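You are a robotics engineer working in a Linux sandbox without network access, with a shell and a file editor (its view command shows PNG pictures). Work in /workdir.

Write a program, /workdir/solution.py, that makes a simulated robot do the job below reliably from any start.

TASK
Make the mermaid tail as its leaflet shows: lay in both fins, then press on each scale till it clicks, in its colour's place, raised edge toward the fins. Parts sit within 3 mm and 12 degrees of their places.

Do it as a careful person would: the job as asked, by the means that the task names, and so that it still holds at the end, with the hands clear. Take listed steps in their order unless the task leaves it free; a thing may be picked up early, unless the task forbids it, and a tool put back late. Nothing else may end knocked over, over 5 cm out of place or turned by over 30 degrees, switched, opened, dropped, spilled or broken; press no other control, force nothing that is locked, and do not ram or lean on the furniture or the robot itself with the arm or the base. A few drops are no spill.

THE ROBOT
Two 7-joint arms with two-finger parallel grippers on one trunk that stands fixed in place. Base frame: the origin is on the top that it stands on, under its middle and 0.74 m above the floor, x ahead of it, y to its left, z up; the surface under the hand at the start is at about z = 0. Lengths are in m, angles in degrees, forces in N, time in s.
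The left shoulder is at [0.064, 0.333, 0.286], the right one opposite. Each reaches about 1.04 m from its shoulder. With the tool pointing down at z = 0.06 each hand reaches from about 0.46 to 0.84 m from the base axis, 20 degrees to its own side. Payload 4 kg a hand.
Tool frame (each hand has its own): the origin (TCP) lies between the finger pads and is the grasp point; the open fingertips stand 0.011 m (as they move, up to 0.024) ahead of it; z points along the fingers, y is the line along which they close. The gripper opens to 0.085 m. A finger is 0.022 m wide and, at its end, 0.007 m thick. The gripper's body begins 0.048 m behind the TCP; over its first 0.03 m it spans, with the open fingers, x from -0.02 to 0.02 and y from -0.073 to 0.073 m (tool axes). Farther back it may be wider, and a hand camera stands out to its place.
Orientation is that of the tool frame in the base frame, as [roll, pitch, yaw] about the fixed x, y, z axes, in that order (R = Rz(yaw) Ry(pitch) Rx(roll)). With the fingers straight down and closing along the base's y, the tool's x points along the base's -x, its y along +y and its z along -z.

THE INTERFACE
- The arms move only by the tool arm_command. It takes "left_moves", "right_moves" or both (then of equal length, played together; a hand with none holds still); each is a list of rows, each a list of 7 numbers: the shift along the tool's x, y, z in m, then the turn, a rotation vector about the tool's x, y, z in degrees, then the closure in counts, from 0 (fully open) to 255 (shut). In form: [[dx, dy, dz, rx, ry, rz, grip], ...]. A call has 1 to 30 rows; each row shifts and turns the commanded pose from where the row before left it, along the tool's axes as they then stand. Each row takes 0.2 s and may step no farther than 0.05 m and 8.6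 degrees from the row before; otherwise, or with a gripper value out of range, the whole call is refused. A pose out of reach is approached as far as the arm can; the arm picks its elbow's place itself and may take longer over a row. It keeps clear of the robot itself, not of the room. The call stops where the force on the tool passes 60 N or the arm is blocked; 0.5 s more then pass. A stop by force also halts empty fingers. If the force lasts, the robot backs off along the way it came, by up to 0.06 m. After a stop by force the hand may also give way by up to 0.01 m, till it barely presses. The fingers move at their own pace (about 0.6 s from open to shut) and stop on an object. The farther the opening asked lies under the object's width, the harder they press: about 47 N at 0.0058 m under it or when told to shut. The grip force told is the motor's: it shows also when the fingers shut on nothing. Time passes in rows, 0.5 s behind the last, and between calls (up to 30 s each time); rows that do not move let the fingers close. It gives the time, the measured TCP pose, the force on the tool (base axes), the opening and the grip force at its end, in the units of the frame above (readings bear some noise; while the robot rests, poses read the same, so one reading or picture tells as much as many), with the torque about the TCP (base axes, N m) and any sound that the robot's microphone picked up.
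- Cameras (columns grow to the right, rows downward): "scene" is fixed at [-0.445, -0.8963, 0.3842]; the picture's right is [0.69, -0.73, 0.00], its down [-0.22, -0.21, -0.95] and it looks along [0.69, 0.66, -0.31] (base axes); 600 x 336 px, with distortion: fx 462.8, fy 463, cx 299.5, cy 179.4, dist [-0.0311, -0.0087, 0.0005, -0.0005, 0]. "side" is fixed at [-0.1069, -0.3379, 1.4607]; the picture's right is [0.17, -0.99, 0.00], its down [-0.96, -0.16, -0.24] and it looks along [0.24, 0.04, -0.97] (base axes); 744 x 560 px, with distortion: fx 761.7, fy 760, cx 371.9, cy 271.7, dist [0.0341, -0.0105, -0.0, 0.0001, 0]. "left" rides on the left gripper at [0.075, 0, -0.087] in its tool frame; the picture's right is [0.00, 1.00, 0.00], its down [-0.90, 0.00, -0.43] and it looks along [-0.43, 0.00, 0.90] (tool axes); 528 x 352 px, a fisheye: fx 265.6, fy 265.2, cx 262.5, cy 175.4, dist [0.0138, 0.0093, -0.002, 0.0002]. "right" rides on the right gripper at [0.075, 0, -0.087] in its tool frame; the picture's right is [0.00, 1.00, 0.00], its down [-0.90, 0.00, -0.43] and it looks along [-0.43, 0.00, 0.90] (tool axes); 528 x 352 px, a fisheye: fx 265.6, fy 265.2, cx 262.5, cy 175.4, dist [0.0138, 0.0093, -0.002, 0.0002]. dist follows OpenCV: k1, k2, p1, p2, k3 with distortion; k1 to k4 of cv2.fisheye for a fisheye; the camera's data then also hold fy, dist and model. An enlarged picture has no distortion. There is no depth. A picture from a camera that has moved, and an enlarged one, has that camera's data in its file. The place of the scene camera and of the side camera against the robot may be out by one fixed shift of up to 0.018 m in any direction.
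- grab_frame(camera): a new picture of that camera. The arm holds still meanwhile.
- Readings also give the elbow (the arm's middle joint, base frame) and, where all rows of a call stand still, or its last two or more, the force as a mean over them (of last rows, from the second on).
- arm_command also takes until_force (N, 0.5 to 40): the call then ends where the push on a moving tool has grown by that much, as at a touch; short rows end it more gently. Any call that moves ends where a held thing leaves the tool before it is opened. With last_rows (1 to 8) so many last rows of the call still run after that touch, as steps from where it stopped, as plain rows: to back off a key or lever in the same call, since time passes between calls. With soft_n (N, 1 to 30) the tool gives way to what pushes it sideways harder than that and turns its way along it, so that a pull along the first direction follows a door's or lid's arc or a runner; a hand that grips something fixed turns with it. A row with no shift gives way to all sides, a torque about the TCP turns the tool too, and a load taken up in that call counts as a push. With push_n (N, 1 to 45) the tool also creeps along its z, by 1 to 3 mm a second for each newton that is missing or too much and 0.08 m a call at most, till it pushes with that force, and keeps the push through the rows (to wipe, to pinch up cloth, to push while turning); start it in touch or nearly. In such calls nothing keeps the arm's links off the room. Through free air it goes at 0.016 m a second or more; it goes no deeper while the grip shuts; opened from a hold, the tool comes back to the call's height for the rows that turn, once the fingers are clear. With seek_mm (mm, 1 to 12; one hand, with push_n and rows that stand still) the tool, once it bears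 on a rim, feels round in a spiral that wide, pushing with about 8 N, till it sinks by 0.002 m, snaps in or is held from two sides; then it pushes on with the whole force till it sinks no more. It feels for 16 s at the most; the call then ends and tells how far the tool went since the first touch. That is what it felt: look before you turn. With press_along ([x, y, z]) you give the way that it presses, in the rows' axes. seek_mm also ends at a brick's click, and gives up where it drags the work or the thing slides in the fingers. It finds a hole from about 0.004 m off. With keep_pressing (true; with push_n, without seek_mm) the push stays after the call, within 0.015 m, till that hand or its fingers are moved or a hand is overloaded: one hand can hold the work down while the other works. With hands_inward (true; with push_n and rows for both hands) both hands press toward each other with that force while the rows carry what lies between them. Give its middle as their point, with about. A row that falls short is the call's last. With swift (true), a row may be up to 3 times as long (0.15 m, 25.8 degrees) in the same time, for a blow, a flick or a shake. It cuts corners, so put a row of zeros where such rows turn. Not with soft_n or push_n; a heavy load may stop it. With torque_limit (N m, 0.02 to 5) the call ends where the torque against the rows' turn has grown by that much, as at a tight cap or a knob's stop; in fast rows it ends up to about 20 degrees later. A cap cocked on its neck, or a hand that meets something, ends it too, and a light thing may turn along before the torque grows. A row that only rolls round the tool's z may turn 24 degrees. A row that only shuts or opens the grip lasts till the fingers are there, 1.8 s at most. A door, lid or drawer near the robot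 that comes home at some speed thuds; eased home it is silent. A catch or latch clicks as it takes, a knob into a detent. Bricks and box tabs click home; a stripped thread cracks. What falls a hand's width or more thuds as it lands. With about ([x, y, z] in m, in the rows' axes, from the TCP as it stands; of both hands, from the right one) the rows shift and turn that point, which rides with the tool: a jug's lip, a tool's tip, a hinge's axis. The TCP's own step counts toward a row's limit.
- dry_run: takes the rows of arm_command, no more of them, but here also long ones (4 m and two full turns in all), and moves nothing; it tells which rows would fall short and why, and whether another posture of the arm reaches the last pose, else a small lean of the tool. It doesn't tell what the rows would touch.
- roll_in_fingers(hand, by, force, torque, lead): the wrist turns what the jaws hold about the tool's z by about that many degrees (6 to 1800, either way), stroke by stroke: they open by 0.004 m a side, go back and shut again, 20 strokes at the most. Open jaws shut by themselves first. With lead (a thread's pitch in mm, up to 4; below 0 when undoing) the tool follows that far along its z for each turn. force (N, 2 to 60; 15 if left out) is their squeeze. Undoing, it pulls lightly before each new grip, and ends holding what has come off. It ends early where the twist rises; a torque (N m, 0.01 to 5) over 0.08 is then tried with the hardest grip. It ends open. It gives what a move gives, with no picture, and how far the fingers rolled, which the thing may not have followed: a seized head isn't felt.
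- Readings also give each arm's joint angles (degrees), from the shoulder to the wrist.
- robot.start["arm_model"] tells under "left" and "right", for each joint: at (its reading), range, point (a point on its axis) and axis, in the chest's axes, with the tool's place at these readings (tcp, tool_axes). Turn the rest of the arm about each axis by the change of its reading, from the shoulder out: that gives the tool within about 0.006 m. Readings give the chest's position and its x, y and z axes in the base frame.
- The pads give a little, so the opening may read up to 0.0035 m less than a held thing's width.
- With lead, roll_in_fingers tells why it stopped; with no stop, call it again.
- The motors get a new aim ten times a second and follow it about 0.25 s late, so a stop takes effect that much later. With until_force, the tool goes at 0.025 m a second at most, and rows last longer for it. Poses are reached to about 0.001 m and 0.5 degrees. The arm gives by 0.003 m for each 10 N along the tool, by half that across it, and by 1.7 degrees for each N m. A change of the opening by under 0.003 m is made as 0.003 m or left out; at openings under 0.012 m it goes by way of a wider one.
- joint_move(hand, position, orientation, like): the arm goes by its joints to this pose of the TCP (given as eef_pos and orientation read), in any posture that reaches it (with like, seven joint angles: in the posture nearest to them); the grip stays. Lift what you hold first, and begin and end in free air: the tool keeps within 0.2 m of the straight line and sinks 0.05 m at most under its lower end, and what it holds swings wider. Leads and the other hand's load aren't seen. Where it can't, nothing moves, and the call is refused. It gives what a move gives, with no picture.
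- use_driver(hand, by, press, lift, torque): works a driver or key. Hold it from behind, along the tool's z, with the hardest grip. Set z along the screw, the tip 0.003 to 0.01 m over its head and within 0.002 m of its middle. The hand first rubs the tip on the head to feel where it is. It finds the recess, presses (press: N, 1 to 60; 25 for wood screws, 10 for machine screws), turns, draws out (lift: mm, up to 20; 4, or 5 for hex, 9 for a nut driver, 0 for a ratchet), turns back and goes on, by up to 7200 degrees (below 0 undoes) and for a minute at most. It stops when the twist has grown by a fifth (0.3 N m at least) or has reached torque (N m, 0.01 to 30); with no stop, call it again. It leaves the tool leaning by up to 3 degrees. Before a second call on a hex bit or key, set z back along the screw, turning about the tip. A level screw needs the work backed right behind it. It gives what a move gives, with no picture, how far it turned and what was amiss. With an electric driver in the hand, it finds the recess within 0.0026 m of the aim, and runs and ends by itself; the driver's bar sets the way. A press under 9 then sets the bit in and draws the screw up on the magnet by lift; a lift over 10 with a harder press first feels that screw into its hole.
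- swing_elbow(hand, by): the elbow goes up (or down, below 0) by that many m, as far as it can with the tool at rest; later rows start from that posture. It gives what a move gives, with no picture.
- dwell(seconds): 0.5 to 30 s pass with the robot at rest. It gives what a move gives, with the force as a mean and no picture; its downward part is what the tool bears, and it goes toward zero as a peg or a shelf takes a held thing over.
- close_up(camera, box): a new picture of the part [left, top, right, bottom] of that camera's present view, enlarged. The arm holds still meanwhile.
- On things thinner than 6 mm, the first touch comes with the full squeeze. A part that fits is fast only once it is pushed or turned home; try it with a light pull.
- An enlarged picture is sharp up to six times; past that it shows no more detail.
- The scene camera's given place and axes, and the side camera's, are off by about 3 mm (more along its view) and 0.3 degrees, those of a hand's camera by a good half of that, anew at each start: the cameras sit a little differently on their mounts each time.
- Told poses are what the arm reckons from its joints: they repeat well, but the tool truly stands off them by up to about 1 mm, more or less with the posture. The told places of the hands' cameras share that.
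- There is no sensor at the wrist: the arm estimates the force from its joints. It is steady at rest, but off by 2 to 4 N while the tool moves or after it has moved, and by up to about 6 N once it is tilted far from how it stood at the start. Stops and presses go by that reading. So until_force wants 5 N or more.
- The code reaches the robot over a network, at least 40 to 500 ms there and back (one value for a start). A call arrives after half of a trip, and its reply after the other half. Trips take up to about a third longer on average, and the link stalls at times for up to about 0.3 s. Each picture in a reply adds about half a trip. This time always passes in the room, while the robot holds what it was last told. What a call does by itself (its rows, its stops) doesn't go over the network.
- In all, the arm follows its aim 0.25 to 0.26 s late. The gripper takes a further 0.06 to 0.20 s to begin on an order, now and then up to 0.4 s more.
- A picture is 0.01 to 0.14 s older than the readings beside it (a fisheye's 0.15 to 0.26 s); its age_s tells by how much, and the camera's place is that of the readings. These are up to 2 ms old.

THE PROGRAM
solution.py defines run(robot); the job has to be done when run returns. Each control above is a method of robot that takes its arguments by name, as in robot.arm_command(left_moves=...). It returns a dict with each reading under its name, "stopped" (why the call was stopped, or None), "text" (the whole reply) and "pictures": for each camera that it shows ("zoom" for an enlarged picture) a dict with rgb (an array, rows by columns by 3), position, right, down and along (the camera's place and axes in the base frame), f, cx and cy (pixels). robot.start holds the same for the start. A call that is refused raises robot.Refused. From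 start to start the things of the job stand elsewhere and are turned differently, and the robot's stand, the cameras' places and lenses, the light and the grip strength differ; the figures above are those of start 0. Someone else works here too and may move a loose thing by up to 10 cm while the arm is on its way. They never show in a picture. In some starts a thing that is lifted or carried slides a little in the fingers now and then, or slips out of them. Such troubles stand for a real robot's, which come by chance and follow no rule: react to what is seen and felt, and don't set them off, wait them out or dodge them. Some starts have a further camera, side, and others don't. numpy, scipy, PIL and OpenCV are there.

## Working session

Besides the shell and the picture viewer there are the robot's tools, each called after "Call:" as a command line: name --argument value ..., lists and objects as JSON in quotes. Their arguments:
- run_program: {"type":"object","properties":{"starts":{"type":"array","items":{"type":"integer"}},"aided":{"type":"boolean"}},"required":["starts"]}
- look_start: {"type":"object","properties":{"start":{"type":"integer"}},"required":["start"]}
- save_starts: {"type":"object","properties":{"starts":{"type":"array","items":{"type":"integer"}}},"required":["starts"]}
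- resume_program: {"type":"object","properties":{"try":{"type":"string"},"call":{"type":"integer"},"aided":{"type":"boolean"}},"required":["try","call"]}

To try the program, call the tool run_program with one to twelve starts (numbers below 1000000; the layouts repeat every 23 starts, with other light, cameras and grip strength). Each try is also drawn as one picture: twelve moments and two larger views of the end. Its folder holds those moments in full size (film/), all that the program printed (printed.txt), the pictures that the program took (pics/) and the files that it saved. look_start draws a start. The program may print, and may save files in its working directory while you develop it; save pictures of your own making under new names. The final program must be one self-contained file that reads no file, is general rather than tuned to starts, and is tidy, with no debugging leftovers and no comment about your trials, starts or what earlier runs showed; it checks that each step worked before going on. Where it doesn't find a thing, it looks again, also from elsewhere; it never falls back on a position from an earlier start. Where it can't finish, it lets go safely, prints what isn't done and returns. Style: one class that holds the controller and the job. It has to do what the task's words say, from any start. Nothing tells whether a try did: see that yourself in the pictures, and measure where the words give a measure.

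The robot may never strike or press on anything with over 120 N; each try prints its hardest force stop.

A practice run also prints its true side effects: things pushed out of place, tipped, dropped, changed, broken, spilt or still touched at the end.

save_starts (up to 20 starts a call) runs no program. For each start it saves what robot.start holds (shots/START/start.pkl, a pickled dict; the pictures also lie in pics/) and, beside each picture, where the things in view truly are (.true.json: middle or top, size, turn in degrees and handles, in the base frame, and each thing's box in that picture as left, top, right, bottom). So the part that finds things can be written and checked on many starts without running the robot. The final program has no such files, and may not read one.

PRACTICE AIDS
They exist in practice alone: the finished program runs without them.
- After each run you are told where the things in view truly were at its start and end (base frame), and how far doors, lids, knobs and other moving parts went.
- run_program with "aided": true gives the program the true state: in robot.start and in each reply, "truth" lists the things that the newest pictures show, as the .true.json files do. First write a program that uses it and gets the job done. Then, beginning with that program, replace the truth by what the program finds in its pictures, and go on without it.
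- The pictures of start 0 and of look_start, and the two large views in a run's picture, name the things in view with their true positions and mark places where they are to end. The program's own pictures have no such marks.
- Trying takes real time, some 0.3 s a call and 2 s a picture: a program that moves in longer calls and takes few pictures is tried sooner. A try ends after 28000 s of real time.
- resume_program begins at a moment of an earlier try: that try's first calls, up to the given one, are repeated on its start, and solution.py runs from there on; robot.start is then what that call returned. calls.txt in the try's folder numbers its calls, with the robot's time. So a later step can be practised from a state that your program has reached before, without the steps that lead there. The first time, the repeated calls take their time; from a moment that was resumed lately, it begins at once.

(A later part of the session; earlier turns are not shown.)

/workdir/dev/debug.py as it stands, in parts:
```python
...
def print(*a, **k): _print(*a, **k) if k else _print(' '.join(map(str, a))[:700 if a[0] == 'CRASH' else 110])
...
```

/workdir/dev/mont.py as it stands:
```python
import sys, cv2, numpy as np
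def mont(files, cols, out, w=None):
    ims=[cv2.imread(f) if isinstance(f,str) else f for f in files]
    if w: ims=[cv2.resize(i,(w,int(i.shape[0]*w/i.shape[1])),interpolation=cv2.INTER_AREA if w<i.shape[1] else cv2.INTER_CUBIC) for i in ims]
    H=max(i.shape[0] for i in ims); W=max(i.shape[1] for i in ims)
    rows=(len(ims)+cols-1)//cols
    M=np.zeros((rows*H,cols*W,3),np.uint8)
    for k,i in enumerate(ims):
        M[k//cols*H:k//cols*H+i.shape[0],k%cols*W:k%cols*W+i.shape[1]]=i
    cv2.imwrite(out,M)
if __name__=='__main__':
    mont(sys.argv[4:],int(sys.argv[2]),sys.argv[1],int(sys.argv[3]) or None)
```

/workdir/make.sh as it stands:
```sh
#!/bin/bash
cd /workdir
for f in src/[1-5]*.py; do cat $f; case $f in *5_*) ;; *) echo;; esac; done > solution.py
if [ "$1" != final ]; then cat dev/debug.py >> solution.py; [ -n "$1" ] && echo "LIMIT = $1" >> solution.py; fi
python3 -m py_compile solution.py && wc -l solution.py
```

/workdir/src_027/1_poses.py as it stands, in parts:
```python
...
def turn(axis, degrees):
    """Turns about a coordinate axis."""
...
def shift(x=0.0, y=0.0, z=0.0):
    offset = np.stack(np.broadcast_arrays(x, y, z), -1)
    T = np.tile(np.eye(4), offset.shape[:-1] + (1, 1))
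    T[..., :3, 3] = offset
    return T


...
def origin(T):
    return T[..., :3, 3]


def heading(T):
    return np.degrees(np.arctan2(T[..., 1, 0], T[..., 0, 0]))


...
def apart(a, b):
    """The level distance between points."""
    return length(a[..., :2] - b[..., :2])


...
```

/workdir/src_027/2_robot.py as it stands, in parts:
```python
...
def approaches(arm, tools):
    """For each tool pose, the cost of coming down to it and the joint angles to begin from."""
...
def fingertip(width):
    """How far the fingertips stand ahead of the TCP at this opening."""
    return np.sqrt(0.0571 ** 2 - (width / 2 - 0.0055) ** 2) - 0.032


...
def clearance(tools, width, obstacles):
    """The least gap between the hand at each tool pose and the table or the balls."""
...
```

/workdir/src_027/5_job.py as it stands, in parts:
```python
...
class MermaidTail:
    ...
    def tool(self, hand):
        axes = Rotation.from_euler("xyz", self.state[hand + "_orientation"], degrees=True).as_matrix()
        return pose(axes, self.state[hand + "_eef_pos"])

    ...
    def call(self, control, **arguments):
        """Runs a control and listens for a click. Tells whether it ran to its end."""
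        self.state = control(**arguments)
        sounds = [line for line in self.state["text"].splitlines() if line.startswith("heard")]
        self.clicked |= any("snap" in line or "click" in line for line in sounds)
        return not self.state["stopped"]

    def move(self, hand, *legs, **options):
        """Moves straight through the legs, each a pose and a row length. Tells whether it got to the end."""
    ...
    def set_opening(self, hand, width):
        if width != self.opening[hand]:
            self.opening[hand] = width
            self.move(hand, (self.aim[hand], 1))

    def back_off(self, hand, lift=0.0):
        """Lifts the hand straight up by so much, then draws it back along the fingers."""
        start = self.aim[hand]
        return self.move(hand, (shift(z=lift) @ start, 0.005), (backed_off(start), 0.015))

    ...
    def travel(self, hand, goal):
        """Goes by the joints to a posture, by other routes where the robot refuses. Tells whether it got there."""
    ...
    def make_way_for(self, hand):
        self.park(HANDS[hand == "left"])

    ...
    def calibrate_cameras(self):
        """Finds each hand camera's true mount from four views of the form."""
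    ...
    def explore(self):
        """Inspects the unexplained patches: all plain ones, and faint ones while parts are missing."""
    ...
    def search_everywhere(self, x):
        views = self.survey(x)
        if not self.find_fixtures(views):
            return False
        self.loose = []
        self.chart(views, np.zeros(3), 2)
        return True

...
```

Call:
resume_program --try "031_start2084" --call 226

```text
start 2084: the program ran to its end; ended at 425 s after 16 calls; force stops 0; side effects: none; picture: runs/034_start2084/film.png
truly, at the start (base frame, m): tail form middle [0.259, 0.102, 0.01], turned -91.0 degrees; tail fin middle [0.48, 0.258, 0.005], turned -83.0 degrees; tail fin middle [0.44, 0.053, 0.005], turned -69.0 degrees; purple tail scale middle [0.386, 0.396, 0.022], turned -155.0 degrees; pink tail scale middle [0.461, -0.223, 0.01], turned 160.0 degrees; pink tail scale middle [0.47, 0.26, 0.02], turned 113.0 degrees; purple tail scale middle [0.356, 0.307, 0.011], turned -160.0 degrees; pink tail scale middle [0.278, -0.312, 0.022], turned -32.0 degrees; white tail scale middle [0.297, -0.386, 0.01], turned 172.0 degrees; pink tail scale middle [0.133, -0.242, 0.01], turned -142.0 degrees; purple tail scale middle [0.447, 0.037, 0.02], turned 110.0 degrees; pink tail scale middle [0.465, 0.488, 0.01], turned -127.0 degrees; pink tail scale middle [0.248, 0.586, 0.01], turned -29.0 degrees; purple tail scale middle [0.187, -0.136, 0.011], turned 63.0 degrees; white tail scale middle [0.459, -0.332, 0.01], turned -108.0 degrees; pink tail scale middle [0.421, 0.134, 0.01], turned -27.0 degrees
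truly, at the end (base frame, m): tail form middle [0.259, 0.102, 0.01], turned -91.0 degrees; tail fin middle [0.48, 0.258, 0.005], turned -84.0 degrees; tail fin middle [0.307, -0.004, 0.019], turned -49.0 degrees; purple tail scale middle [0.386, 0.396, 0.022], turned -155.0 degrees; pink tail scale middle [0.461, -0.223, 0.01], turned 160.0 degrees; pink tail scale middle [0.421, 0.04, 0.01], turned -90.0 degrees; purple tail scale middle [0.356, 0.307, 0.011], turned -160.0 degrees; pink tail scale middle [0.278, -0.312, 0.022], turned -32.0 degrees; white tail scale middle [0.297, -0.386, 0.01], turned 172.0 degrees; pink tail scale middle [0.133, -0.242, 0.01], turned -142.0 degrees; purple tail scale middle [0.48, -0.041, 0.01], turned -60.0 degrees; pink tail scale middle [0.465, 0.488, 0.01], turned -127.0 degrees; pink tail scale middle [0.248, 0.586, 0.01], turned -29.0 degrees; purple tail scale middle [0.187, -0.136, 0.011], turned 63.0 degrees; white tail scale middle [0.459, -0.332, 0.01], turned -108.0 degrees; pink tail scale middle [0.421, 0.134, 0.01], turned -27.0 degrees
[0.4784, 0.2684, 0.027] [-179.8, -0.2, 96.7]
[0.4194, 0.2612, 0.0275] 0.0572 [-0.79, 0.05, 2.24]
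[0.4194, 0.2608, 0.0264] 0.0572 [-0.4, 0.35, 2.81]
[0.4194, 0.2609, 0.0256] 0.0572 [-0.73, -0.77, 2.33]
[0.4196, 0.261, 0.0245] 0.0572 [0.04, -1.3, 2.07]
[0.4195, 0.2609, 0.0235] 0.0572 [0.26, 0.12, 1.72]
[0.4194, 0.261, 0.0224] 0.0572 [0.68, 0.12, 1.12]
[0.4193, 0.2611, 0.0217] 0.0572 [1.01, 1.67, 0.54]
[0.4196, 0.2611, 0.0215] 0.0577 [1.04, 0.68, 2.44]
[0.4195, 0.2611, 0.0213] 0.0577 [1.42, 0.2, 4.83]
[0.4195, 0.2611, 0.0213] 0.0577 [1.39, 0.21, 4.76]
[0.4195, 0.2611, 0.0212] 0.0577 [-0.79, 0.5, 7.88]
[0.4195, 0.261, 0.0209] 0.0577 [-0.86, 0.32, 9.46]
```

```bash
cd /workdir && ls runs/03[23]_start2084/pics | tail -14; python3 - <<'E'
import sys,glob,cv2
sys.path.insert(0,'dev')
from mont import mont
ims=[cv2.imread(sorted(glob.glob(f'runs/{r}_start2084/pics/*zoom*.png'))[-1]) for r in ('033','032')]
mont(ims,2,'dev/m.png',700)
E
```

```text
runs/032_start2084/pics:
266_zoom.json
266_zoom.png
267_scene.json
267_scene.png

runs/033_start2084/pics:
265_zoom.json
265_zoom.png
```

View /workdir/dev/m.png

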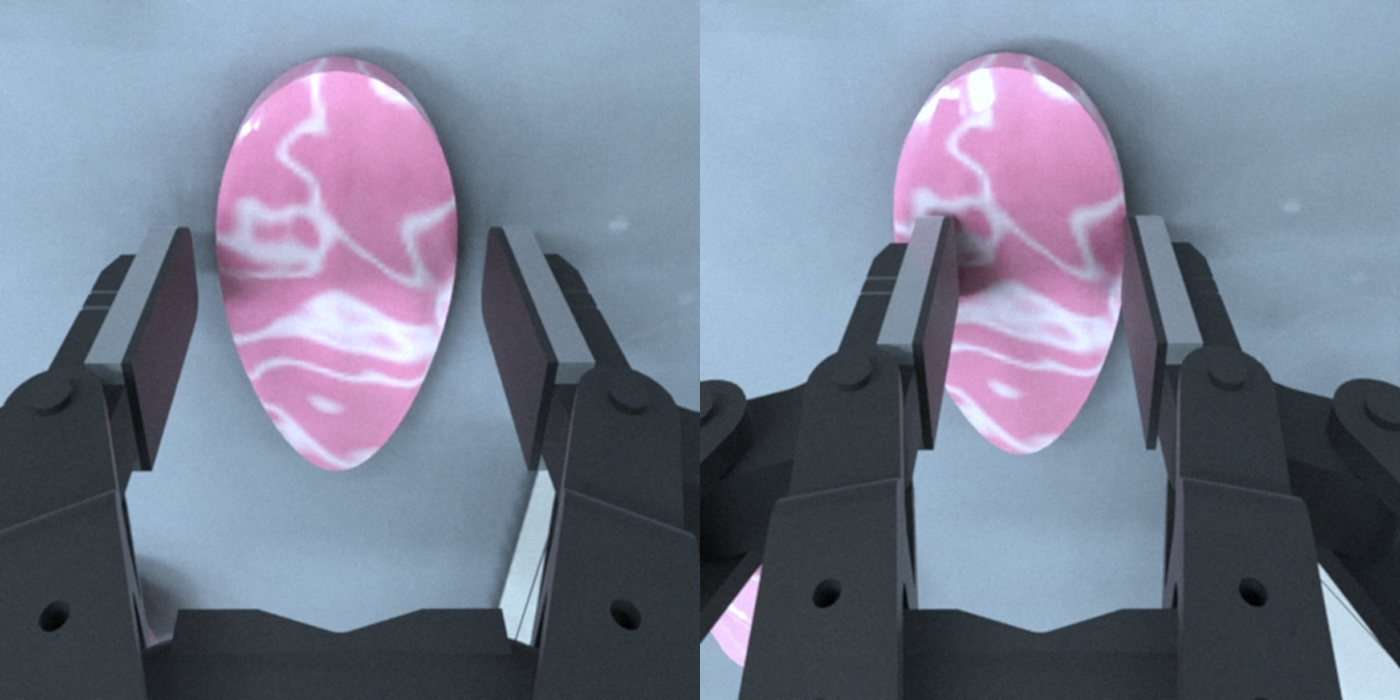

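```bash
cd /workdir && grep -h "pick True" runs/02[36]_*/log.txt runs/031_*/log.txt | awk '{print $4}' | sort | uniq -c | tr '\n' ';' | tr -s ' '; cat > solution.py <<'E'
def run(robot):
    def go(width, dz=0.0, n=1):
        s = robot.arm_command(left_moves=[[0, 0, dz / n, 0, 0, 0, round((0.0852 - width) / 0.000334)]] * n)
        print(width, dz, s["left_eef_pos"], s["left_width"], s["left_finger_force"], s["left_ft_force"], s["stopped"])
    for w in (0.045, 0.057, 0.043, 0.057, 0.041, 0.057, 0.043, 0.035, 0.057, 0.035, 0.057):
        go(w)
E
```

```text
 1 0.0312; 2 0.0313; 1 0.0376; 1 0.0377; 1 0.0381; 1 0.0384; 2 0.0428; 5 0.043; 16 0.0431; 43 0.0432; 16 0.0433; 12 0.0435; 4 0.0436; 11 0.0437; 23 0.0467; 41 0.0468; 10 0.0469; 1 0.0495; 12 0.0496; 6 0.0497; 1 0.0498; 297 0.0499; 241 0.05; 54 0.0501; 37 0.0502;
```

Call:
resume_program --try "031_start2084" --call 226

```text
start 2084: the program ran to its end; ended at 417 s after 11 calls; force stops 0; side effects: none; picture: runs/035_start2084/film.png
truly, at the start (base frame, m): tail form middle [0.259, 0.102, 0.01], turned -91.0 degrees; tail fin middle [0.48, 0.258, 0.005], turned -83.0 degrees; tail fin middle [0.44, 0.053, 0.005], turned -69.0 degrees; purple tail scale middle [0.386, 0.396, 0.022], turned -155.0 degrees; pink tail scale middle [0.461, -0.223, 0.01], turned 160.0 degrees; pink tail scale middle [0.47, 0.26, 0.02], turned 113.0 degrees; purple tail scale middle [0.356, 0.307, 0.011], turned -160.0 degrees; pink tail scale middle [0.278, -0.312, 0.022], turned -32.0 degrees; white tail scale middle [0.297, -0.386, 0.01], turned 172.0 degrees; pink tail scale middle [0.133, -0.242, 0.01], turned -142.0 degrees; purple tail scale middle [0.447, 0.037, 0.02], turned 110.0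 degrees; pink tail scale middle [0.465, 0.488, 0.01], turned -127.0 degrees; pink tail scale middle [0.248, 0.586, 0.01], turned -29.0 degrees; purple tail scale middle [0.187, -0.136, 0.011], turned 63.0 degrees; white tail scale middle [0.459, -0.332, 0.01], turned -108.0 degrees; pink tail scale middle [0.421, 0.134, 0.01], turned -27.0 degrees
truly, at the end (base frame, m): tail form middle [0.259, 0.102, 0.01], turned -91.0 degrees; tail fin middle [0.482, 0.257, 0.005], turned -83.0 degrees; tail fin middle [0.307, -0.004, 0.019], turned -49.0 degrees; purple tail scale middle [0.386, 0.396, 0.022], turned -155.0 degrees; pink tail scale middle [0.461, -0.223, 0.01], turned 160.0 degrees; pink tail scale middle [0.421, 0.04, 0.01], turned -90.0 degrees; purple tail scale middle [0.356, 0.307, 0.011], turned -160.0 degrees; pink tail scale middle [0.278, -0.312, 0.022], turned -32.0 degrees; white tail scale middle [0.297, -0.386, 0.01], turned 172.0 degrees; pink tail scale middle [0.133, -0.242, 0.01], turned -142.0 degrees; purple tail scale middle [0.48, -0.041, 0.01], turned -60.0 degrees; pink tail scale middle [0.465, 0.488, 0.01], turned -127.0 degrees; pink tail scale middle [0.248, 0.586, 0.01], turned -29.0 degrees; purple tail scale middle [0.187, -0.136, 0.011], turned 63.0 degrees; white tail scale middle [0.459, -0.332, 0.01], turned -108.0 degrees; pink tail scale middle [0.421, 0.134, 0.01], turned -27.0 degrees
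0.045 0.0 [0.4791, 0.2683, 0.0282] 0.0455 1.5 [-1.3, 0.7, 5.3] None
0.057 0.0 [0.4792, 0.2683, 0.0284] 0.0572 0.1 [0.1, 0.8, 0.6] None
0.043 0.0 [0.4795, 0.2682, 0.0293] 0.0432 0.3 [0.7, 0.5, 2.8] None
0.057 0.0 [0.4793, 0.2682, 0.0279] 0.0572 0.0 [-0.5, 0.6, 1.4] None
0.041 0.0 [0.4805, 0.2682, 0.0298] 0.0416 0.0 [1.4, -0.1, 1.7] None
0.057 0.0 [0.4793, 0.2683, 0.028] 0.0577 0.1 [-1.5, 0.1, -0.2] None
0.043 0.0 [0.4794, 0.2682, 0.0291] 0.0437 0.4 [-0.2, 1.2, 4.2] None
0.035 0.0 [0.4801, 0.2682, 0.0306] 0.0356 0.1 [-0.3, 2.0, 5.7] None
0.057 0.0 [0.4799, 0.2682, 0.0307] 0.0577 0.1 [0.4, 1.7, 0.2] None
0.035 0.0 [0.48, 0.2682, 0.0309] 0.0356 0.1 [-0.1, 1.1, 0.3] None
0.057 0.0 [0.48, 0.2682, 0.0308] 0.0577 0.0 [-0.2, 1.0, 0.1] None
```

```bash
cd /workdir && cat > solution.py <<'E'
def run(robot):
    def go(width, dz=0.0, n=1):
        s = robot.arm_command(left_moves=[[0, 0, dz / n, 0, 0, 0, round((0.0852 - width) / 0.000334)]] * n + [[0, 0, 0, 0, 0, 0, round((0.0852 - width) / 0.000334)]] * 2)
        print(width, dz, s["left_eef_pos"], s["left_width"], s["left_finger_force"], s["left_mean force"], s["stopped"])
    go(0.057)
    for w in (0.053, 0.049, 0.046):
        go(w)
    robot.close_up(camera="left", box=[150, 130, 380, 352])
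    go(0.057)
    for i in range(7):
        go(0.057, 0.001)
    go(0.057, -0.003)
    go(0.035)
    robot.close_up(camera="left", box=[150, 130, 380, 352])
    go(0.057)
E
```

```text
(no output)
```

Call:
resume_program --try "031_start2084" --call 226

```text
start 2084: the program ran to its end; ended at 424 s after 17 calls; force stops 0; side effects: none; picture: runs/036_start2084/film.png
truly, at the start (base frame, m): tail form middle [0.259, 0.102, 0.01], turned -91.0 degrees; tail fin middle [0.48, 0.258, 0.005], turned -83.0 degrees; tail fin middle [0.44, 0.053, 0.005], turned -69.0 degrees; purple tail scale middle [0.386, 0.396, 0.022], turned -155.0 degrees; pink tail scale middle [0.461, -0.223, 0.01], turned 160.0 degrees; pink tail scale middle [0.47, 0.26, 0.02], turned 113.0 degrees; purple tail scale middle [0.356, 0.307, 0.011], turned -160.0 degrees; pink tail scale middle [0.278, -0.312, 0.022], turned -32.0 degrees; white tail scale middle [0.297, -0.386, 0.01], turned 172.0 degrees; pink tail scale middle [0.133, -0.242, 0.01], turned -142.0 degrees; purple tail scale middle [0.447, 0.037, 0.02], turned 110.0 degrees; pink tail scale middle [0.465, 0.488, 0.01], turned -127.0 degrees; pink tail scale middle [0.248, 0.586, 0.01], turned -29.0 degrees; purple tail scale middle [0.187, -0.136, 0.011], turned 63.0 degrees; white tail scale middle [0.459, -0.332, 0.01], turned -108.0 degrees; pink tail scale middle [0.421, 0.134, 0.01], turned -27.0 degrees
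truly, at the end (base frame, m): tail form middle [0.259, 0.102, 0.01], turned -91.0 degrees; tail fin middle [0.481, 0.258, 0.005], turned -84.0 degrees; tail fin middle [0.307, -0.004, 0.019], turned -49.0 degrees; purple tail scale middle [0.386, 0.396, 0.022], turned -155.0 degrees; pink tail scale middle [0.461, -0.223, 0.01], turned 160.0 degrees; pink tail scale middle [0.421, 0.04, 0.01], turned -90.0 degrees; purple tail scale middle [0.356, 0.307, 0.011], turned -160.0 degrees; pink tail scale middle [0.278, -0.312, 0.022], turned -32.0 degrees; white tail scale middle [0.297, -0.386, 0.01], turned 172.0 degrees; pink tail scale middle [0.133, -0.242, 0.01], turned -142.0 degrees; purple tail scale middle [0.48, -0.041, 0.01], turned -60.0 degrees; pink tail scale middle [0.465, 0.488, 0.01], turned -127.0 degrees; pink tail scale middle [0.248, 0.586, 0.01], turned -29.0 degrees; purple tail scale middle [0.187, -0.136, 0.011], turned 63.0 degrees; white tail scale middle [0.459, -0.332, 0.01], turned -108.0 degrees; pink tail scale middle [0.421, 0.134, 0.01], turned -27.0 degrees
0.057 0.0 [0.4786, 0.2684, 0.026] 0.0572 0.1 [-0.73, -0.43, 1.91] None
0.053 0.0 [0.4786, 0.2684, 0.026] 0.0533 0.1 [-0.77, -1.04, 1.11] None
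0.049 0.0 [0.4786, 0.2684, 0.0271] 0.0491 0.1 [-0.86, -1.05, -0.19] None
0.046 0.0 [0.4786, 0.2684, 0.0274] 0.0463 0.5 [-0.17, -0.82, 0.04] None
0.057 0.0 [0.4786, 0.2685, 0.0262] 0.0577 0.1 [0.72, -1.53, -0.01] None
0.057 0.001 [0.4786, 0.2684, 0.025] 0.0577 0.1 [2.21, -0.79, 0.61] None
0.057 0.001 [0.4783, 0.2684, 0.0241] 0.0577 0.1 [2.8, 0.95, -0.3] None
0.057 0.001 [0.4784, 0.2685, 0.023] 0.0577 0.2 [0.85, -0.02, -0.2] None
0.057 0.001 [0.4787, 0.2684, 0.022] 0.0577 0.1 [-0.14, -0.6, 0.41] None
0.057 0.001 [0.4787, 0.2684, 0.0221] 0.0577 0.1 [-0.57, -0.8, 1.31] None
0.057 0.001 [0.479, 0.2681, 0.0206] 0.0577 0.1 [0.17, -1.34, 0.37] None
0.057 0.001 [0.4789, 0.2683, 0.0196] 0.0577 0.0 [-1.45, -2.03, 0.37] None
0.057 -0.003 [0.4787, 0.2682, 0.0222] 0.0577 0.1 [-0.86, -1.8, 0.09] None
0.035 0.0 [0.4787, 0.2683, 0.0224] 0.0468 49.1 [-0.77, -1.72, 0.47] None
0.057 0.0 [0.4787, 0.2683, 0.0223] 0.0572 0.1 [-0.87, -1.8, 0.2] None
```

```bash
cd /workdir && cat > solution.py <<'E'
def run(robot):
    def go(width, dz=0.0, n=1):
        s = robot.arm_command(left_moves=[[0, 0, dz / n, 0, 0, 0, round((0.0852 - width) / 0.000334)]] * n + [[0, 0, 0, 0, 0, 0, round((0.0852 - width) / 0.000334)]] * 2)
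        print(width, dz, s["left_eef_pos"][2], s["left_width"], s["left_mean force"][2], s["stopped"])
        return s["left_mean force"][2]
    go(0.057, 0.005, 3)
    for i in range(12):
        if go(0.057, 0.001) > 16: break
    go(0.057, -0.02, 4)
E
```

```text
(no output)
```

Call:
resume_program --try "031_start2084" --call 226

```text
start 2084: the program ran to its end; ended at 420 s after 13 calls; force stops 0; side effects: none; picture: runs/037_start2084/film.png
truly, at the start (base frame, m): tail form middle [0.259, 0.102, 0.01], turned -91.0 degrees; tail fin middle [0.48, 0.258, 0.005], turned -83.0 degrees; tail fin middle [0.44, 0.053, 0.005], turned -69.0 degrees; purple tail scale middle [0.386, 0.396, 0.022], turned -155.0 degrees; pink tail scale middle [0.461, -0.223, 0.01], turned 160.0 degrees; pink tail scale middle [0.47, 0.26, 0.02], turned 113.0 degrees; purple tail scale middle [0.356, 0.307, 0.011], turned -160.0 degrees; pink tail scale middle [0.278, -0.312, 0.022], turned -32.0 degrees; white tail scale middle [0.297, -0.386, 0.01], turned 172.0 degrees; pink tail scale middle [0.133, -0.242, 0.01], turned -142.0 degrees; purple tail scale middle [0.447, 0.037, 0.02], turned 110.0 degrees; pink tail scale middle [0.465, 0.488, 0.01], turned -127.0 degrees; pink tail scale middle [0.248, 0.586, 0.01], turned -29.0 degrees; purple tail scale middle [0.187, -0.136, 0.011], turned 63.0 degrees; white tail scale middle [0.459, -0.332, 0.01], turned -108.0 degrees; pink tail scale middle [0.421, 0.134, 0.01], turned -27.0 degrees
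truly, at the end (base frame, m): tail form middle [0.259, 0.102, 0.01], turned -91.0 degrees; tail fin middle [0.48, 0.258, 0.005], turned -83.0 degrees; tail fin middle [0.307, -0.004, 0.019], turned -49.0 degrees; purple tail scale middle [0.386, 0.396, 0.022], turned -155.0 degrees; pink tail scale middle [0.461, -0.223, 0.01], turned 160.0 degrees; pink tail scale middle [0.421, 0.04, 0.01], turned -90.0 degrees; purple tail scale middle [0.356, 0.307, 0.011], turned -160.0 degrees; pink tail scale middle [0.278, -0.312, 0.022], turned -32.0 degrees; white tail scale middle [0.297, -0.386, 0.01], turned 172.0 degrees; pink tail scale middle [0.133, -0.242, 0.01], turned -142.0 degrees; purple tail scale middle [0.48, -0.041, 0.01], turned -60.0 degrees; pink tail scale middle [0.465, 0.488, 0.01], turned -127.0 degrees; pink tail scale middle [0.248, 0.586, 0.01], turned -29.0 degrees; purple tail scale middle [0.187, -0.136, 0.011], turned 63.0 degrees; white tail scale middle [0.459, -0.332, 0.01], turned -108.0 degrees; pink tail scale middle [0.421, 0.134, 0.01], turned -27.0 degrees
0.057 0.005 0.0213 0.0572 1.84 None
0.057 0.001 0.0203 0.0572 1.03 None
0.057 0.001 0.0193 0.0572 0.4 None
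0.057 0.001 0.0184 0.0572 0.88 None
0.057 0.001 0.0182 0.0572 3.2 None
0.057 0.001 0.0181 0.0577 6.05 None
0.057 0.001 0.0181 0.0577 8.02 None
0.057 0.001 0.0181 0.0577 8.54 None
0.057 0.001 0.0181 0.0577 10.67 None
0.057 0.001 0.0179 0.058 12.8 None
0.057 0.001 0.0179 0.058 14.93 None
0.057 0.001 0.0179 0.058 16.68 None
0.057 -0.02 0.0303 0.0572 -0.34 None
```

```bash
cd /workdir && ./make.sh final && cat >> solution.py <<'E'


class Probe(MermaidTail):
    def touch(self, hand, point, width, yaws=(0, 90, 180, 270)):
        tools = shift(*point) @ turn("z", list(yaws)) @ DOWN @ shift(z=-fingertip(width))
        cost, joints = approaches(self.arms[hand], tools)
        obstacles = self.obstacles(hand, point)
        for i in np.argsort(cost):
            if np.isfinite(cost[i]) and clearance(tools[i], width, obstacles) > 0.001:
                self.make_way_for(hand)
                if self.travel(hand, joints[i]):
                    self.set_opening(hand, width)
                    self.move(hand, (shift(z=0.006) @ tools[i], 0.015), (shift(z=-0.005) @ tools[i], 0.002))
                    self.call(self.robot.dwell, seconds=0.5)
                    e = (tools[i][2, 3] - self.tool(hand)[2, 3]) * 1e3
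                    f = self.state[hand + "_ft_force"][2]
                    self.back_off(hand, 0.012)
                    return f"({point[0]*100:.0f},{point[1]*100:.0f} w{width*1e3:.0f}) {e:.1f}/{f:.0f}N"
        return "-"

    def work(self):
        self.search_everywhere(0.33)
        self.calibrate_cameras()
        self.explore()
        clutter = self.clutter()[::3]
        for hand in sorted(HANDS, key=lambda name: name in self.parked):
            s = 1 if hand == "left" else -1
            out = [self.touch(hand, origin(spot.foot * 1.0 if False else self.form @ spot.foot), 0, heading(self.form @ spot.foot) + np.array([0, 180])) for spot in FORM.places[:2]]
            pts = CELLS[::3, ::3].reshape(-1, 3)[self.top[::3, ::3].ravel()] * [1, 1, 0]
            pts = pts[(pts[:, 0] > 0.16) & (pts[:, 0] < 0.48) & (np.abs(pts[:, 1]) < 0.6)]
            pts = pts[[(apart(clutter, p) - clutter[:, 3]).min() > 0.035 for p in pts]]
            for k, want in enumerate(([0.47, 0.3 * s], [0.45, -0.1 * s], [0.2, 0.55 * s], [0.4, 0.5 * s])):
                p = pts[apart(pts, np.array(want)).argmin()]
                out += [self.touch(hand, p, w) for w in ((0.05, 0) if k == 0 else (0.05,))]
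            print(hand, *out)


def run(robot):
    Probe(robot).run()
E
python3 -m py_compile solution.py
```

```text
1511 solution.py
```

Call:
run_program --starts '[2084,3013,230,1853,3005,5]' --aided true

```text
start 2084: the program ran to its end; ended at 433 s after 202 calls; force stops 0; side effects: none; picture: runs/038_start2084/film.png
truly, at the start (base frame, m): tail form middle [0.259, 0.102, 0.01], turned -91.0 degrees; tail fin middle [0.48, 0.258, 0.005], turned -83.0 degrees; tail fin middle [0.44, 0.053, 0.005], turned -69.0 degrees; purple tail scale middle [0.386, 0.396, 0.022], turned -155.0 degrees; pink tail scale middle [0.461, -0.223, 0.01], turned 160.0 degrees; pink tail scale middle [0.47, 0.26, 0.02], turned 113.0 degrees; purple tail scale middle [0.356, 0.307, 0.011], turned -160.0 degrees; pink tail scale middle [0.278, -0.312, 0.022], turned -32.0 degrees; white tail scale middle [0.297, -0.386, 0.01], turned 172.0 degrees; pink tail scale middle [0.133, -0.242, 0.01], turned -142.0 degrees; purple tail scale middle [0.447, 0.037, 0.02], turned 110.0 degrees; pink tail scale middle [0.465, 0.488, 0.01], turned -127.0 degrees; pink tail scale middle [0.248, 0.586, 0.01], turned -29.0 degrees; purple tail scale middle [0.187, -0.136, 0.011], turned 63.0 degrees; white tail scale middle [0.459, -0.332, 0.01], turned -108.0 degrees; pink tail scale middle [0.421, 0.134, 0.01], turned -27.0 degrees
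truly, at the end (base frame, m): tail form middle [0.259, 0.102, 0.01], turned -91.0 degrees; tail fin middle [0.48, 0.258, 0.005], turned -83.0 degrees; tail fin middle [0.44, 0.053, 0.005], turned -69.0 degrees; purple tail scale middle [0.386, 0.396, 0.022], turned -155.0 degrees; pink tail scale middle [0.461, -0.223, 0.01], turned 160.0 degrees; pink tail scale middle [0.47, 0.26, 0.02], turned 113.0 degrees; purple tail scale middle [0.356, 0.307, 0.011], turned -160.0 degrees; pink tail scale middle [0.278, -0.312, 0.022], turned -32.0 degrees; white tail scale middle [0.297, -0.386, 0.01], turned 172.0 degrees; pink tail scale middle [0.133, -0.242, 0.01], turned -142.0 degrees; purple tail scale middle [0.447, 0.037, 0.02], turned 110.0 degrees; pink tail scale middle [0.465, 0.488, 0.01], turned -127.0 degrees; pink tail scale middle [0.248, 0.586, 0.01], turned -29.0 degrees; purple tail scale middle [0.187, -0.136, 0.011], turned 63.0 degrees; white tail scale middle [0.459, -0.332, 0.01], turned -108.0 degrees; pink tail scale middle [0.421, 0.134, 0.01], turned -27.0 degrees
right (31,-0 w0) 0.5/10N (21,-0 w0) 0.8/12N (41,-36 w50) 0.5/9N (41,-36 w0) 0.8/10N (37,10 w50) 0.6/10N (20,-56 w50) 0.9/10N (40,-50 w50) 0.7/12N
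left (31,-0 w0) 2.4/7N (21,-0 w0) 2.1/7N - (41,28 w0) 2.2/8N (47,-6 w50) 2.7/4N (19,55 w50) 2.1/12N (40,57 w50) 2.1/7N

start 3013: the program ran to its end; ended at 484 s after 198 calls; force stops 0; side effects: none; picture: runs/038_start3013/film.png
truly, at the start (base frame, m): tail form middle [0.305, -0.205, 0.01], turned -90.0 degrees; tail fin middle [0.533, 0.116, 0.005], turned 21.0 degrees; tail fin middle [0.47, -0.252, 0.005], turned 57.0 degrees; purple tail scale middle [0.46, -0.207, 0.011], turned 140.0 degrees; pink tail scale middle [0.208, -0.693, 0.01], turned 170.0 degrees; pink tail scale middle [0.246, 0.167, 0.022], turned -89.0 degrees; purple tail scale middle [0.162, 0.144, 0.01], turned 172.0 degrees; pink tail scale middle [0.275, -0.567, 0.022], turned 159.0 degrees; white tail scale middle [0.141, -0.604, 0.01], turned 99.0 degrees; pink tail scale middle [0.353, -0.686, 0.01], turned 60.0 degrees; purple tail scale middle [0.132, -0.408, 0.01], turned -59.0 degrees; pink tail scale middle [0.403, -0.003, 0.01], turned 106.0 degrees; pink tail scale middle [0.133, 0.053, 0.01], turned -168.0 degrees; purple tail scale middle [0.439, -0.609, 0.01], turned 57.0 degrees; white tail scale middle [0.189, -0.535, 0.01], turned 5.0 degrees; pink tail scale middle [0.161, -0.112, 0.01], turned -73.0 degrees
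truly, at the end (base frame, m): tail form middle [0.305, -0.205, 0.01], turned -90.0 degrees; tail fin middle [0.533, 0.116, 0.005], turned 21.0 degrees; tail fin middle [0.47, -0.252, 0.005], turned 57.0 degrees; purple tail scale middle [0.46, -0.207, 0.011], turned 140.0 degrees; pink tail scale middle [0.208, -0.693, 0.01], turned 170.0 degrees; pink tail scale middle [0.246, 0.167, 0.022], turned -89.0 degrees; purple tail scale middle [0.162, 0.144, 0.01], turned 172.0 degrees; pink tail scale middle [0.275, -0.567, 0.022], turned 159.0 degrees; white tail scale middle [0.141, -0.604, 0.01], turned 99.0 degrees; pink tail scale middle [0.353, -0.686, 0.01], turned 60.0 degrees; purple tail scale middle [0.132, -0.408, 0.01], turned -59.0 degrees; pink tail scale middle [0.403, -0.003, 0.01], turned 106.0 degrees; pink tail scale middle [0.133, 0.053, 0.01], turned -168.0 degrees; purple tail scale middle [0.439, -0.609, 0.01], turned 57.0 degrees; white tail scale middle [0.189, -0.535, 0.01], turned 5.0 degrees; pink tail scale middle [0.161, -0.112, 0.01], turned -73.0 degrees
right (36,-31 w0) 0.9/13N - (47,-34 w50) 0.9/8N (47,-34 w0) 1.0/11N (46,8 w50) 1.0/7N - (46,-52 w50) 1.2/11N
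left (36,-31 w0) -0.2/5N (26,-31 w0) 0.1/8N (47,30 w50) 0.4/9N (47,30 w0) 0.3/8N (44,-10 w50) 0.2/6N - (40,50 w50) 0.9/9N

start 230: the program ran to its end; ended at 450 s after 198 calls; force stops 0; side effects: none; picture: runs/038_start230/film.png
truly, at the start (base frame, m): tail form middle [0.305, -0.205, 0.01], turned -90.0 degrees; tail fin middle [0.533, 0.116, 0.005], turned 21.0 degrees; tail fin middle [0.47, -0.252, 0.005], turned 57.0 degrees; purple tail scale middle [0.46, -0.207, 0.011], turned 140.0 degrees; pink tail scale middle [0.208, -0.693, 0.01], turned 170.0 degrees; pink tail scale middle [0.246, 0.167, 0.022], turned -89.0 degrees; purple tail scale middle [0.162, 0.144, 0.01], turned 172.0 degrees; pink tail scale middle [0.275, -0.567, 0.022], turned 159.0 degrees; white tail scale middle [0.141, -0.604, 0.01], turned 99.0 degrees; pink tail scale middle [0.353, -0.686, 0.01], turned 60.0 degrees; purple tail scale middle [0.132, -0.408, 0.01], turned -59.0 degrees; pink tail scale middle [0.403, -0.003, 0.01], turned 106.0 degrees; pink tail scale middle [0.133, 0.053, 0.01], turned -168.0 degrees; purple tail scale middle [0.439, -0.609, 0.01], turned 57.0 degrees; white tail scale middle [0.189, -0.535, 0.01], turned 5.0 degrees; pink tail scale middle [0.161, -0.112, 0.01], turned -73.0 degrees
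truly, at the end (base frame, m): tail form middle [0.305, -0.205, 0.01], turned -90.0 degrees; tail fin middle [0.533, 0.116, 0.005], turned 21.0 degrees; tail fin middle [0.47, -0.252, 0.005], turned 57.0 degrees; purple tail scale middle [0.46, -0.207, 0.011], turned 140.0 degrees; pink tail scale middle [0.208, -0.693, 0.01], turned 170.0 degrees; pink tail scale middle [0.246, 0.167, 0.022], turned -89.0 degrees; purple tail scale middle [0.162, 0.144, 0.01], turned 172.0 degrees; pink tail scale middle [0.275, -0.567, 0.022], turned 159.0 degrees; white tail scale middle [0.141, -0.604, 0.01], turned 99.0 degrees; pink tail scale middle [0.353, -0.686, 0.01], turned 60.0 degrees; purple tail scale middle [0.132, -0.408, 0.01], turned -59.0 degrees; pink tail scale middle [0.403, -0.003, 0.01], turned 106.0 degrees; pink tail scale middle [0.133, 0.053, 0.01], turned -168.0 degrees; purple tail scale middle [0.439, -0.609, 0.01], turned 57.0 degrees; white tail scale middle [0.189, -0.535, 0.01], turned 5.0 degrees; pink tail scale middle [0.161, -0.112, 0.01], turned -73.0 degrees
right (36,-31 w0) 0.8/13N - (47,-34 w50) 1.1/12N (47,-34 w0) 0.9/11N (46,8 w50) 0.9/9N - (44,-52 w50) 1.0/12N
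left (36,-31 w0) 0.9/7N (26,-31 w0) 1.1/6N (47,30 w50) 1.1/9N (47,30 w0) 1.1/9N (44,-10 w50) 1.0/9N - (40,50 w50) 1.3/11N

start 1853: the program ran to its end; ended at 458 s after 214 calls; force stops 0; side effects: none; picture: runs/038_start1853/film.png
truly, at the start (base frame, m): tail form middle [0.305, -0.005, 0.01], turned -90.0 degrees; tail fin middle [0.502, 0.075, 0.005], turned -96.0 degrees; tail fin middle [0.582, -0.225, 0.005], turned -110.0 degrees; purple tail scale middle [0.531, 0.032, 0.01], turned -85.0 degrees; pink tail scale middle [0.27, -0.387, 0.022], turned -90.0 degrees; pink tail scale middle [0.134, 0.205, 0.01], turned -37.0 degrees; purple tail scale middle [0.372, 0.326, 0.022], turned 147.0 degrees; pink tail scale middle [0.314, -0.455, 0.01], turned -63.0 degrees; white tail scale middle [0.389, -0.221, 0.022], turned -97.0 degrees; pink tail scale middle [0.456, -0.466, 0.01], turned -174.0 degrees; purple tail scale middle [0.383, -0.306, 0.022], turned -97.0 degrees; pink tail scale middle [0.375, 0.436, 0.012], turned 51.0 degrees; pink tail scale middle [0.231, 0.482, 0.01], turned 150.0 degrees; purple tail scale middle [0.473, -0.064, 0.01], turned -65.0 degrees; white tail scale middle [0.154, -0.172, 0.01], turned 153.0 degrees; pink tail scale middle [0.415, 0.205, 0.016], turned -69.0 degrees
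truly, at the end (base frame, m): tail form middle [0.305, -0.005, 0.01], turned -90.0 degrees; tail fin middle [0.502, 0.075, 0.005], turned -96.0 degrees; tail fin middle [0.582, -0.225, 0.005], turned -110.0 degrees; purple tail scale middle [0.531, 0.032, 0.01], turned -85.0 degrees; pink tail scale middle [0.27, -0.387, 0.022], turned -90.0 degrees; pink tail scale middle [0.134, 0.205, 0.01], turned -37.0 degrees; purple tail scale middle [0.372, 0.326, 0.022], turned 147.0 degrees; pink tail scale middle [0.314, -0.455, 0.01], turned -63.0 degrees; white tail scale middle [0.389, -0.221, 0.022], turned -97.0 degrees; pink tail scale middle [0.456, -0.466, 0.01], turned -174.0 degrees; purple tail scale middle [0.383, -0.306, 0.022], turned -97.0 degrees; pink tail scale middle [0.375, 0.436, 0.012], turned 51.0 degrees; pink tail scale middle [0.231, 0.482, 0.01], turned 150.0 degrees; purple tail scale middle [0.473, -0.064, 0.01], turned -65.0 degrees; white tail scale middle [0.154, -0.172, 0.01], turned 153.0 degrees; pink tail scale middle [0.415, 0.205, 0.016], turned -69.0 degrees
right (35,-11 w0) 0.7/12N (25,-11 w0) 0.9/14N (47,-30 w50) 0.9/10N (47,-30 w0) 1.1/11N (44,10 w50) 0.9/10N (20,-56 w50) 0.9/13N (40,-50 w50) 0.9/13N
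left (35,-11 w0) 0.9/9N (25,-11 w0) 1.0/9N (47,30 w50) 1.0/10N (47,30 w0) 1.1/10N (43,-11 w50) 0.9/8N (20,55 w50) 0.9/12N (40,50 w50) 0.7/10N

start 3005: the program ran to its end; ended at 418 s after 196 calls; force stops 0; side effects: none; picture: runs/038_start3005/film.png
truly, at the start (base frame, m): tail form middle [0.301, -0.119, 0.01], turned -90.0 degrees; tail fin middle [0.482, -0.123, 0.005], turned -116.0 degrees; tail fin middle [0.499, -0.249, 0.005], turned -101.0 degrees; purple tail scale middle [0.21, 0.294, 0.022], turned -98.0 degrees; pink tail scale middle [0.398, -0.423, 0.022], turned -14.0 degrees; pink tail scale middle [0.384, 0.332, 0.011], turned -176.0 degrees; purple tail scale middle [0.133, 0.034, 0.01], turned -63.0 degrees; pink tail scale middle [0.269, -0.582, 0.01], turned -150.0 degrees; white tail scale middle [0.558, -0.444, 0.01], turned 158.0 degrees; pink tail scale middle [0.157, -0.459, 0.01], turned 104.0 degrees; purple tail scale middle [0.274, -0.341, 0.022], turned 107.0 degrees; pink tail scale middle [0.153, 0.151, 0.01], turned -99.0 degrees; pink tail scale middle [0.487, 0.026, 0.01], turned -101.0 degrees; purple tail scale middle [0.165, -0.361, 0.01], turned 107.0 degrees; white tail scale middle [0.181, -0.584, 0.01], turned 44.0 degrees; pink tail scale middle [0.459, 0.104, 0.01], turned 77.0 degrees
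truly, at the end (base frame, m): tail form middle [0.301, -0.119, 0.01], turned -90.0 degrees; tail fin middle [0.482, -0.123, 0.005], turned -116.0 degrees; tail fin middle [0.499, -0.249, 0.005], turned -101.0 degrees; purple tail scale middle [0.21, 0.294, 0.022], turned -98.0 degrees; pink tail scale middle [0.398, -0.423, 0.022], turned -14.0 degrees; pink tail scale middle [0.384, 0.332, 0.011], turned -176.0 degrees; purple tail scale middle [0.133, 0.034, 0.01], turned -63.0 degrees; pink tail scale middle [0.269, -0.582, 0.01], turned -150.0 degrees; white tail scale middle [0.558, -0.444, 0.01], turned 158.0 degrees; pink tail scale middle [0.157, -0.459, 0.01], turned 104.0 degrees; purple tail scale middle [0.274, -0.341, 0.022], turned 107.0 degrees; pink tail scale middle [0.153, 0.151, 0.01], turned -99.0 degrees; pink tail scale middle [0.487, 0.026, 0.01], turned -101.0 degrees; purple tail scale middle [0.165, -0.361, 0.01], turned 107.0 degrees; white tail scale middle [0.181, -0.584, 0.01], turned 44.0 degrees; pink tail scale middle [0.459, 0.104, 0.01], turned 77.0 degrees
right (35,-22 w0) 1.2/8N - (47,-33 w50) 1.4/6N (47,-33 w0) 1.3/7N (46,16 w50) 1.7/5N - (46,-50 w50) 1.4/6N
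left (35,-22 w0) 1.2/5N (25,-22 w0) 1.1/6N (47,30 w50) 1.2/8N (47,30 w0) 1.0/9N (43,-9 w50) 1.2/7N (20,55 w50) 1.1/12N (40,50 w50) 1.0/9N

start 5: the program ran to its end; ended at 483 s after 209 calls; force stops 0; side effects: none; picture: runs/038_start5/film.png
truly, at the start (base frame, m): tail form middle [0.314, -0.194, 0.01], turned -89.0 degrees; tail fin middle [0.477, -0.173, 0.005], turned -87.0 degrees; tail fin middle [0.46, -0.296, 0.005], turned -89.0 degrees; purple tail scale middle [0.429, 0.055, 0.01], turned 160.0 degrees; pink tail scale middle [0.454, -0.606, 0.01], turned 42.0 degrees; pink tail scale middle [0.138, -0.089, 0.01], turned 139.0 degrees; purple tail scale middle [0.136, 0.092, 0.01], turned -142.0 degrees; pink tail scale middle [0.418, -0.679, 0.01], turned -79.0 degrees; white tail scale middle [0.304, -0.7, 0.01], turned 33.0 degrees; pink tail scale middle [0.14, -0.647, 0.01], turned 43.0 degrees; purple tail scale middle [0.155, -0.205, 0.01], turned 132.0 degrees; pink tail scale middle [0.2, 0.276, 0.01], turned 121.0 degrees; pink tail scale middle [0.24, 0.126, 0.022], turned 128.0 degrees; purple tail scale middle [0.471, -0.277, 0.02], turned 51.0 degrees; white tail scale middle [0.243, -0.475, 0.022], turned 101.0 degrees; pink tail scale middle [0.421, 0.194, 0.01], turned 169.0 degrees
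truly, at the end (base frame, m): tail form middle [0.314, -0.194, 0.01], turned -89.0 degrees; tail fin middle [0.477, -0.173, 0.005], turned -87.0 degrees; tail fin middle [0.46, -0.296, 0.005], turned -89.0 degrees; purple tail scale middle [0.429, 0.055, 0.01], turned 160.0 degrees; pink tail scale middle [0.454, -0.606, 0.01], turned 42.0 degrees; pink tail scale middle [0.138, -0.089, 0.01], turned 139.0 degrees; purple tail scale middle [0.136, 0.092, 0.01], turned -142.0 degrees; pink tail scale middle [0.418, -0.679, 0.01], turned -79.0 degrees; white tail scale middle [0.304, -0.7, 0.01], turned 33.0 degrees; pink tail scale middle [0.14, -0.647, 0.01], turned 43.0 degrees; purple tail scale middle [0.155, -0.205, 0.01], turned 132.0 degrees; pink tail scale middle [0.2, 0.276, 0.01], turned 121.0 degrees; pink tail scale middle [0.24, 0.126, 0.022], turned 128.0 degrees; purple tail scale middle [0.471, -0.277, 0.02], turned 51.0 degrees; white tail scale middle [0.243, -0.475, 0.022], turned 101.0 degrees; pink tail scale middle [0.421, 0.194, 0.01], turned 169.0 degrees
right (36,-30 w0) 0.1/13N - (43,-38 w50) -0.6/13N (43,-38 w0) 0.0/14N (46,12 w50) -0.3/9N (36,-59 w50) -0.1/14N (40,-50 w50) 0.1/15N
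left (36,-30 w0) 0.9/7N (26,-30 w0) 0.8/8N (47,30 w50) 0.8/10N (47,30 w0) 0.8/12N (46,-6 w50) 0.7/10N - (40,50 w50) 0.9/11N
```

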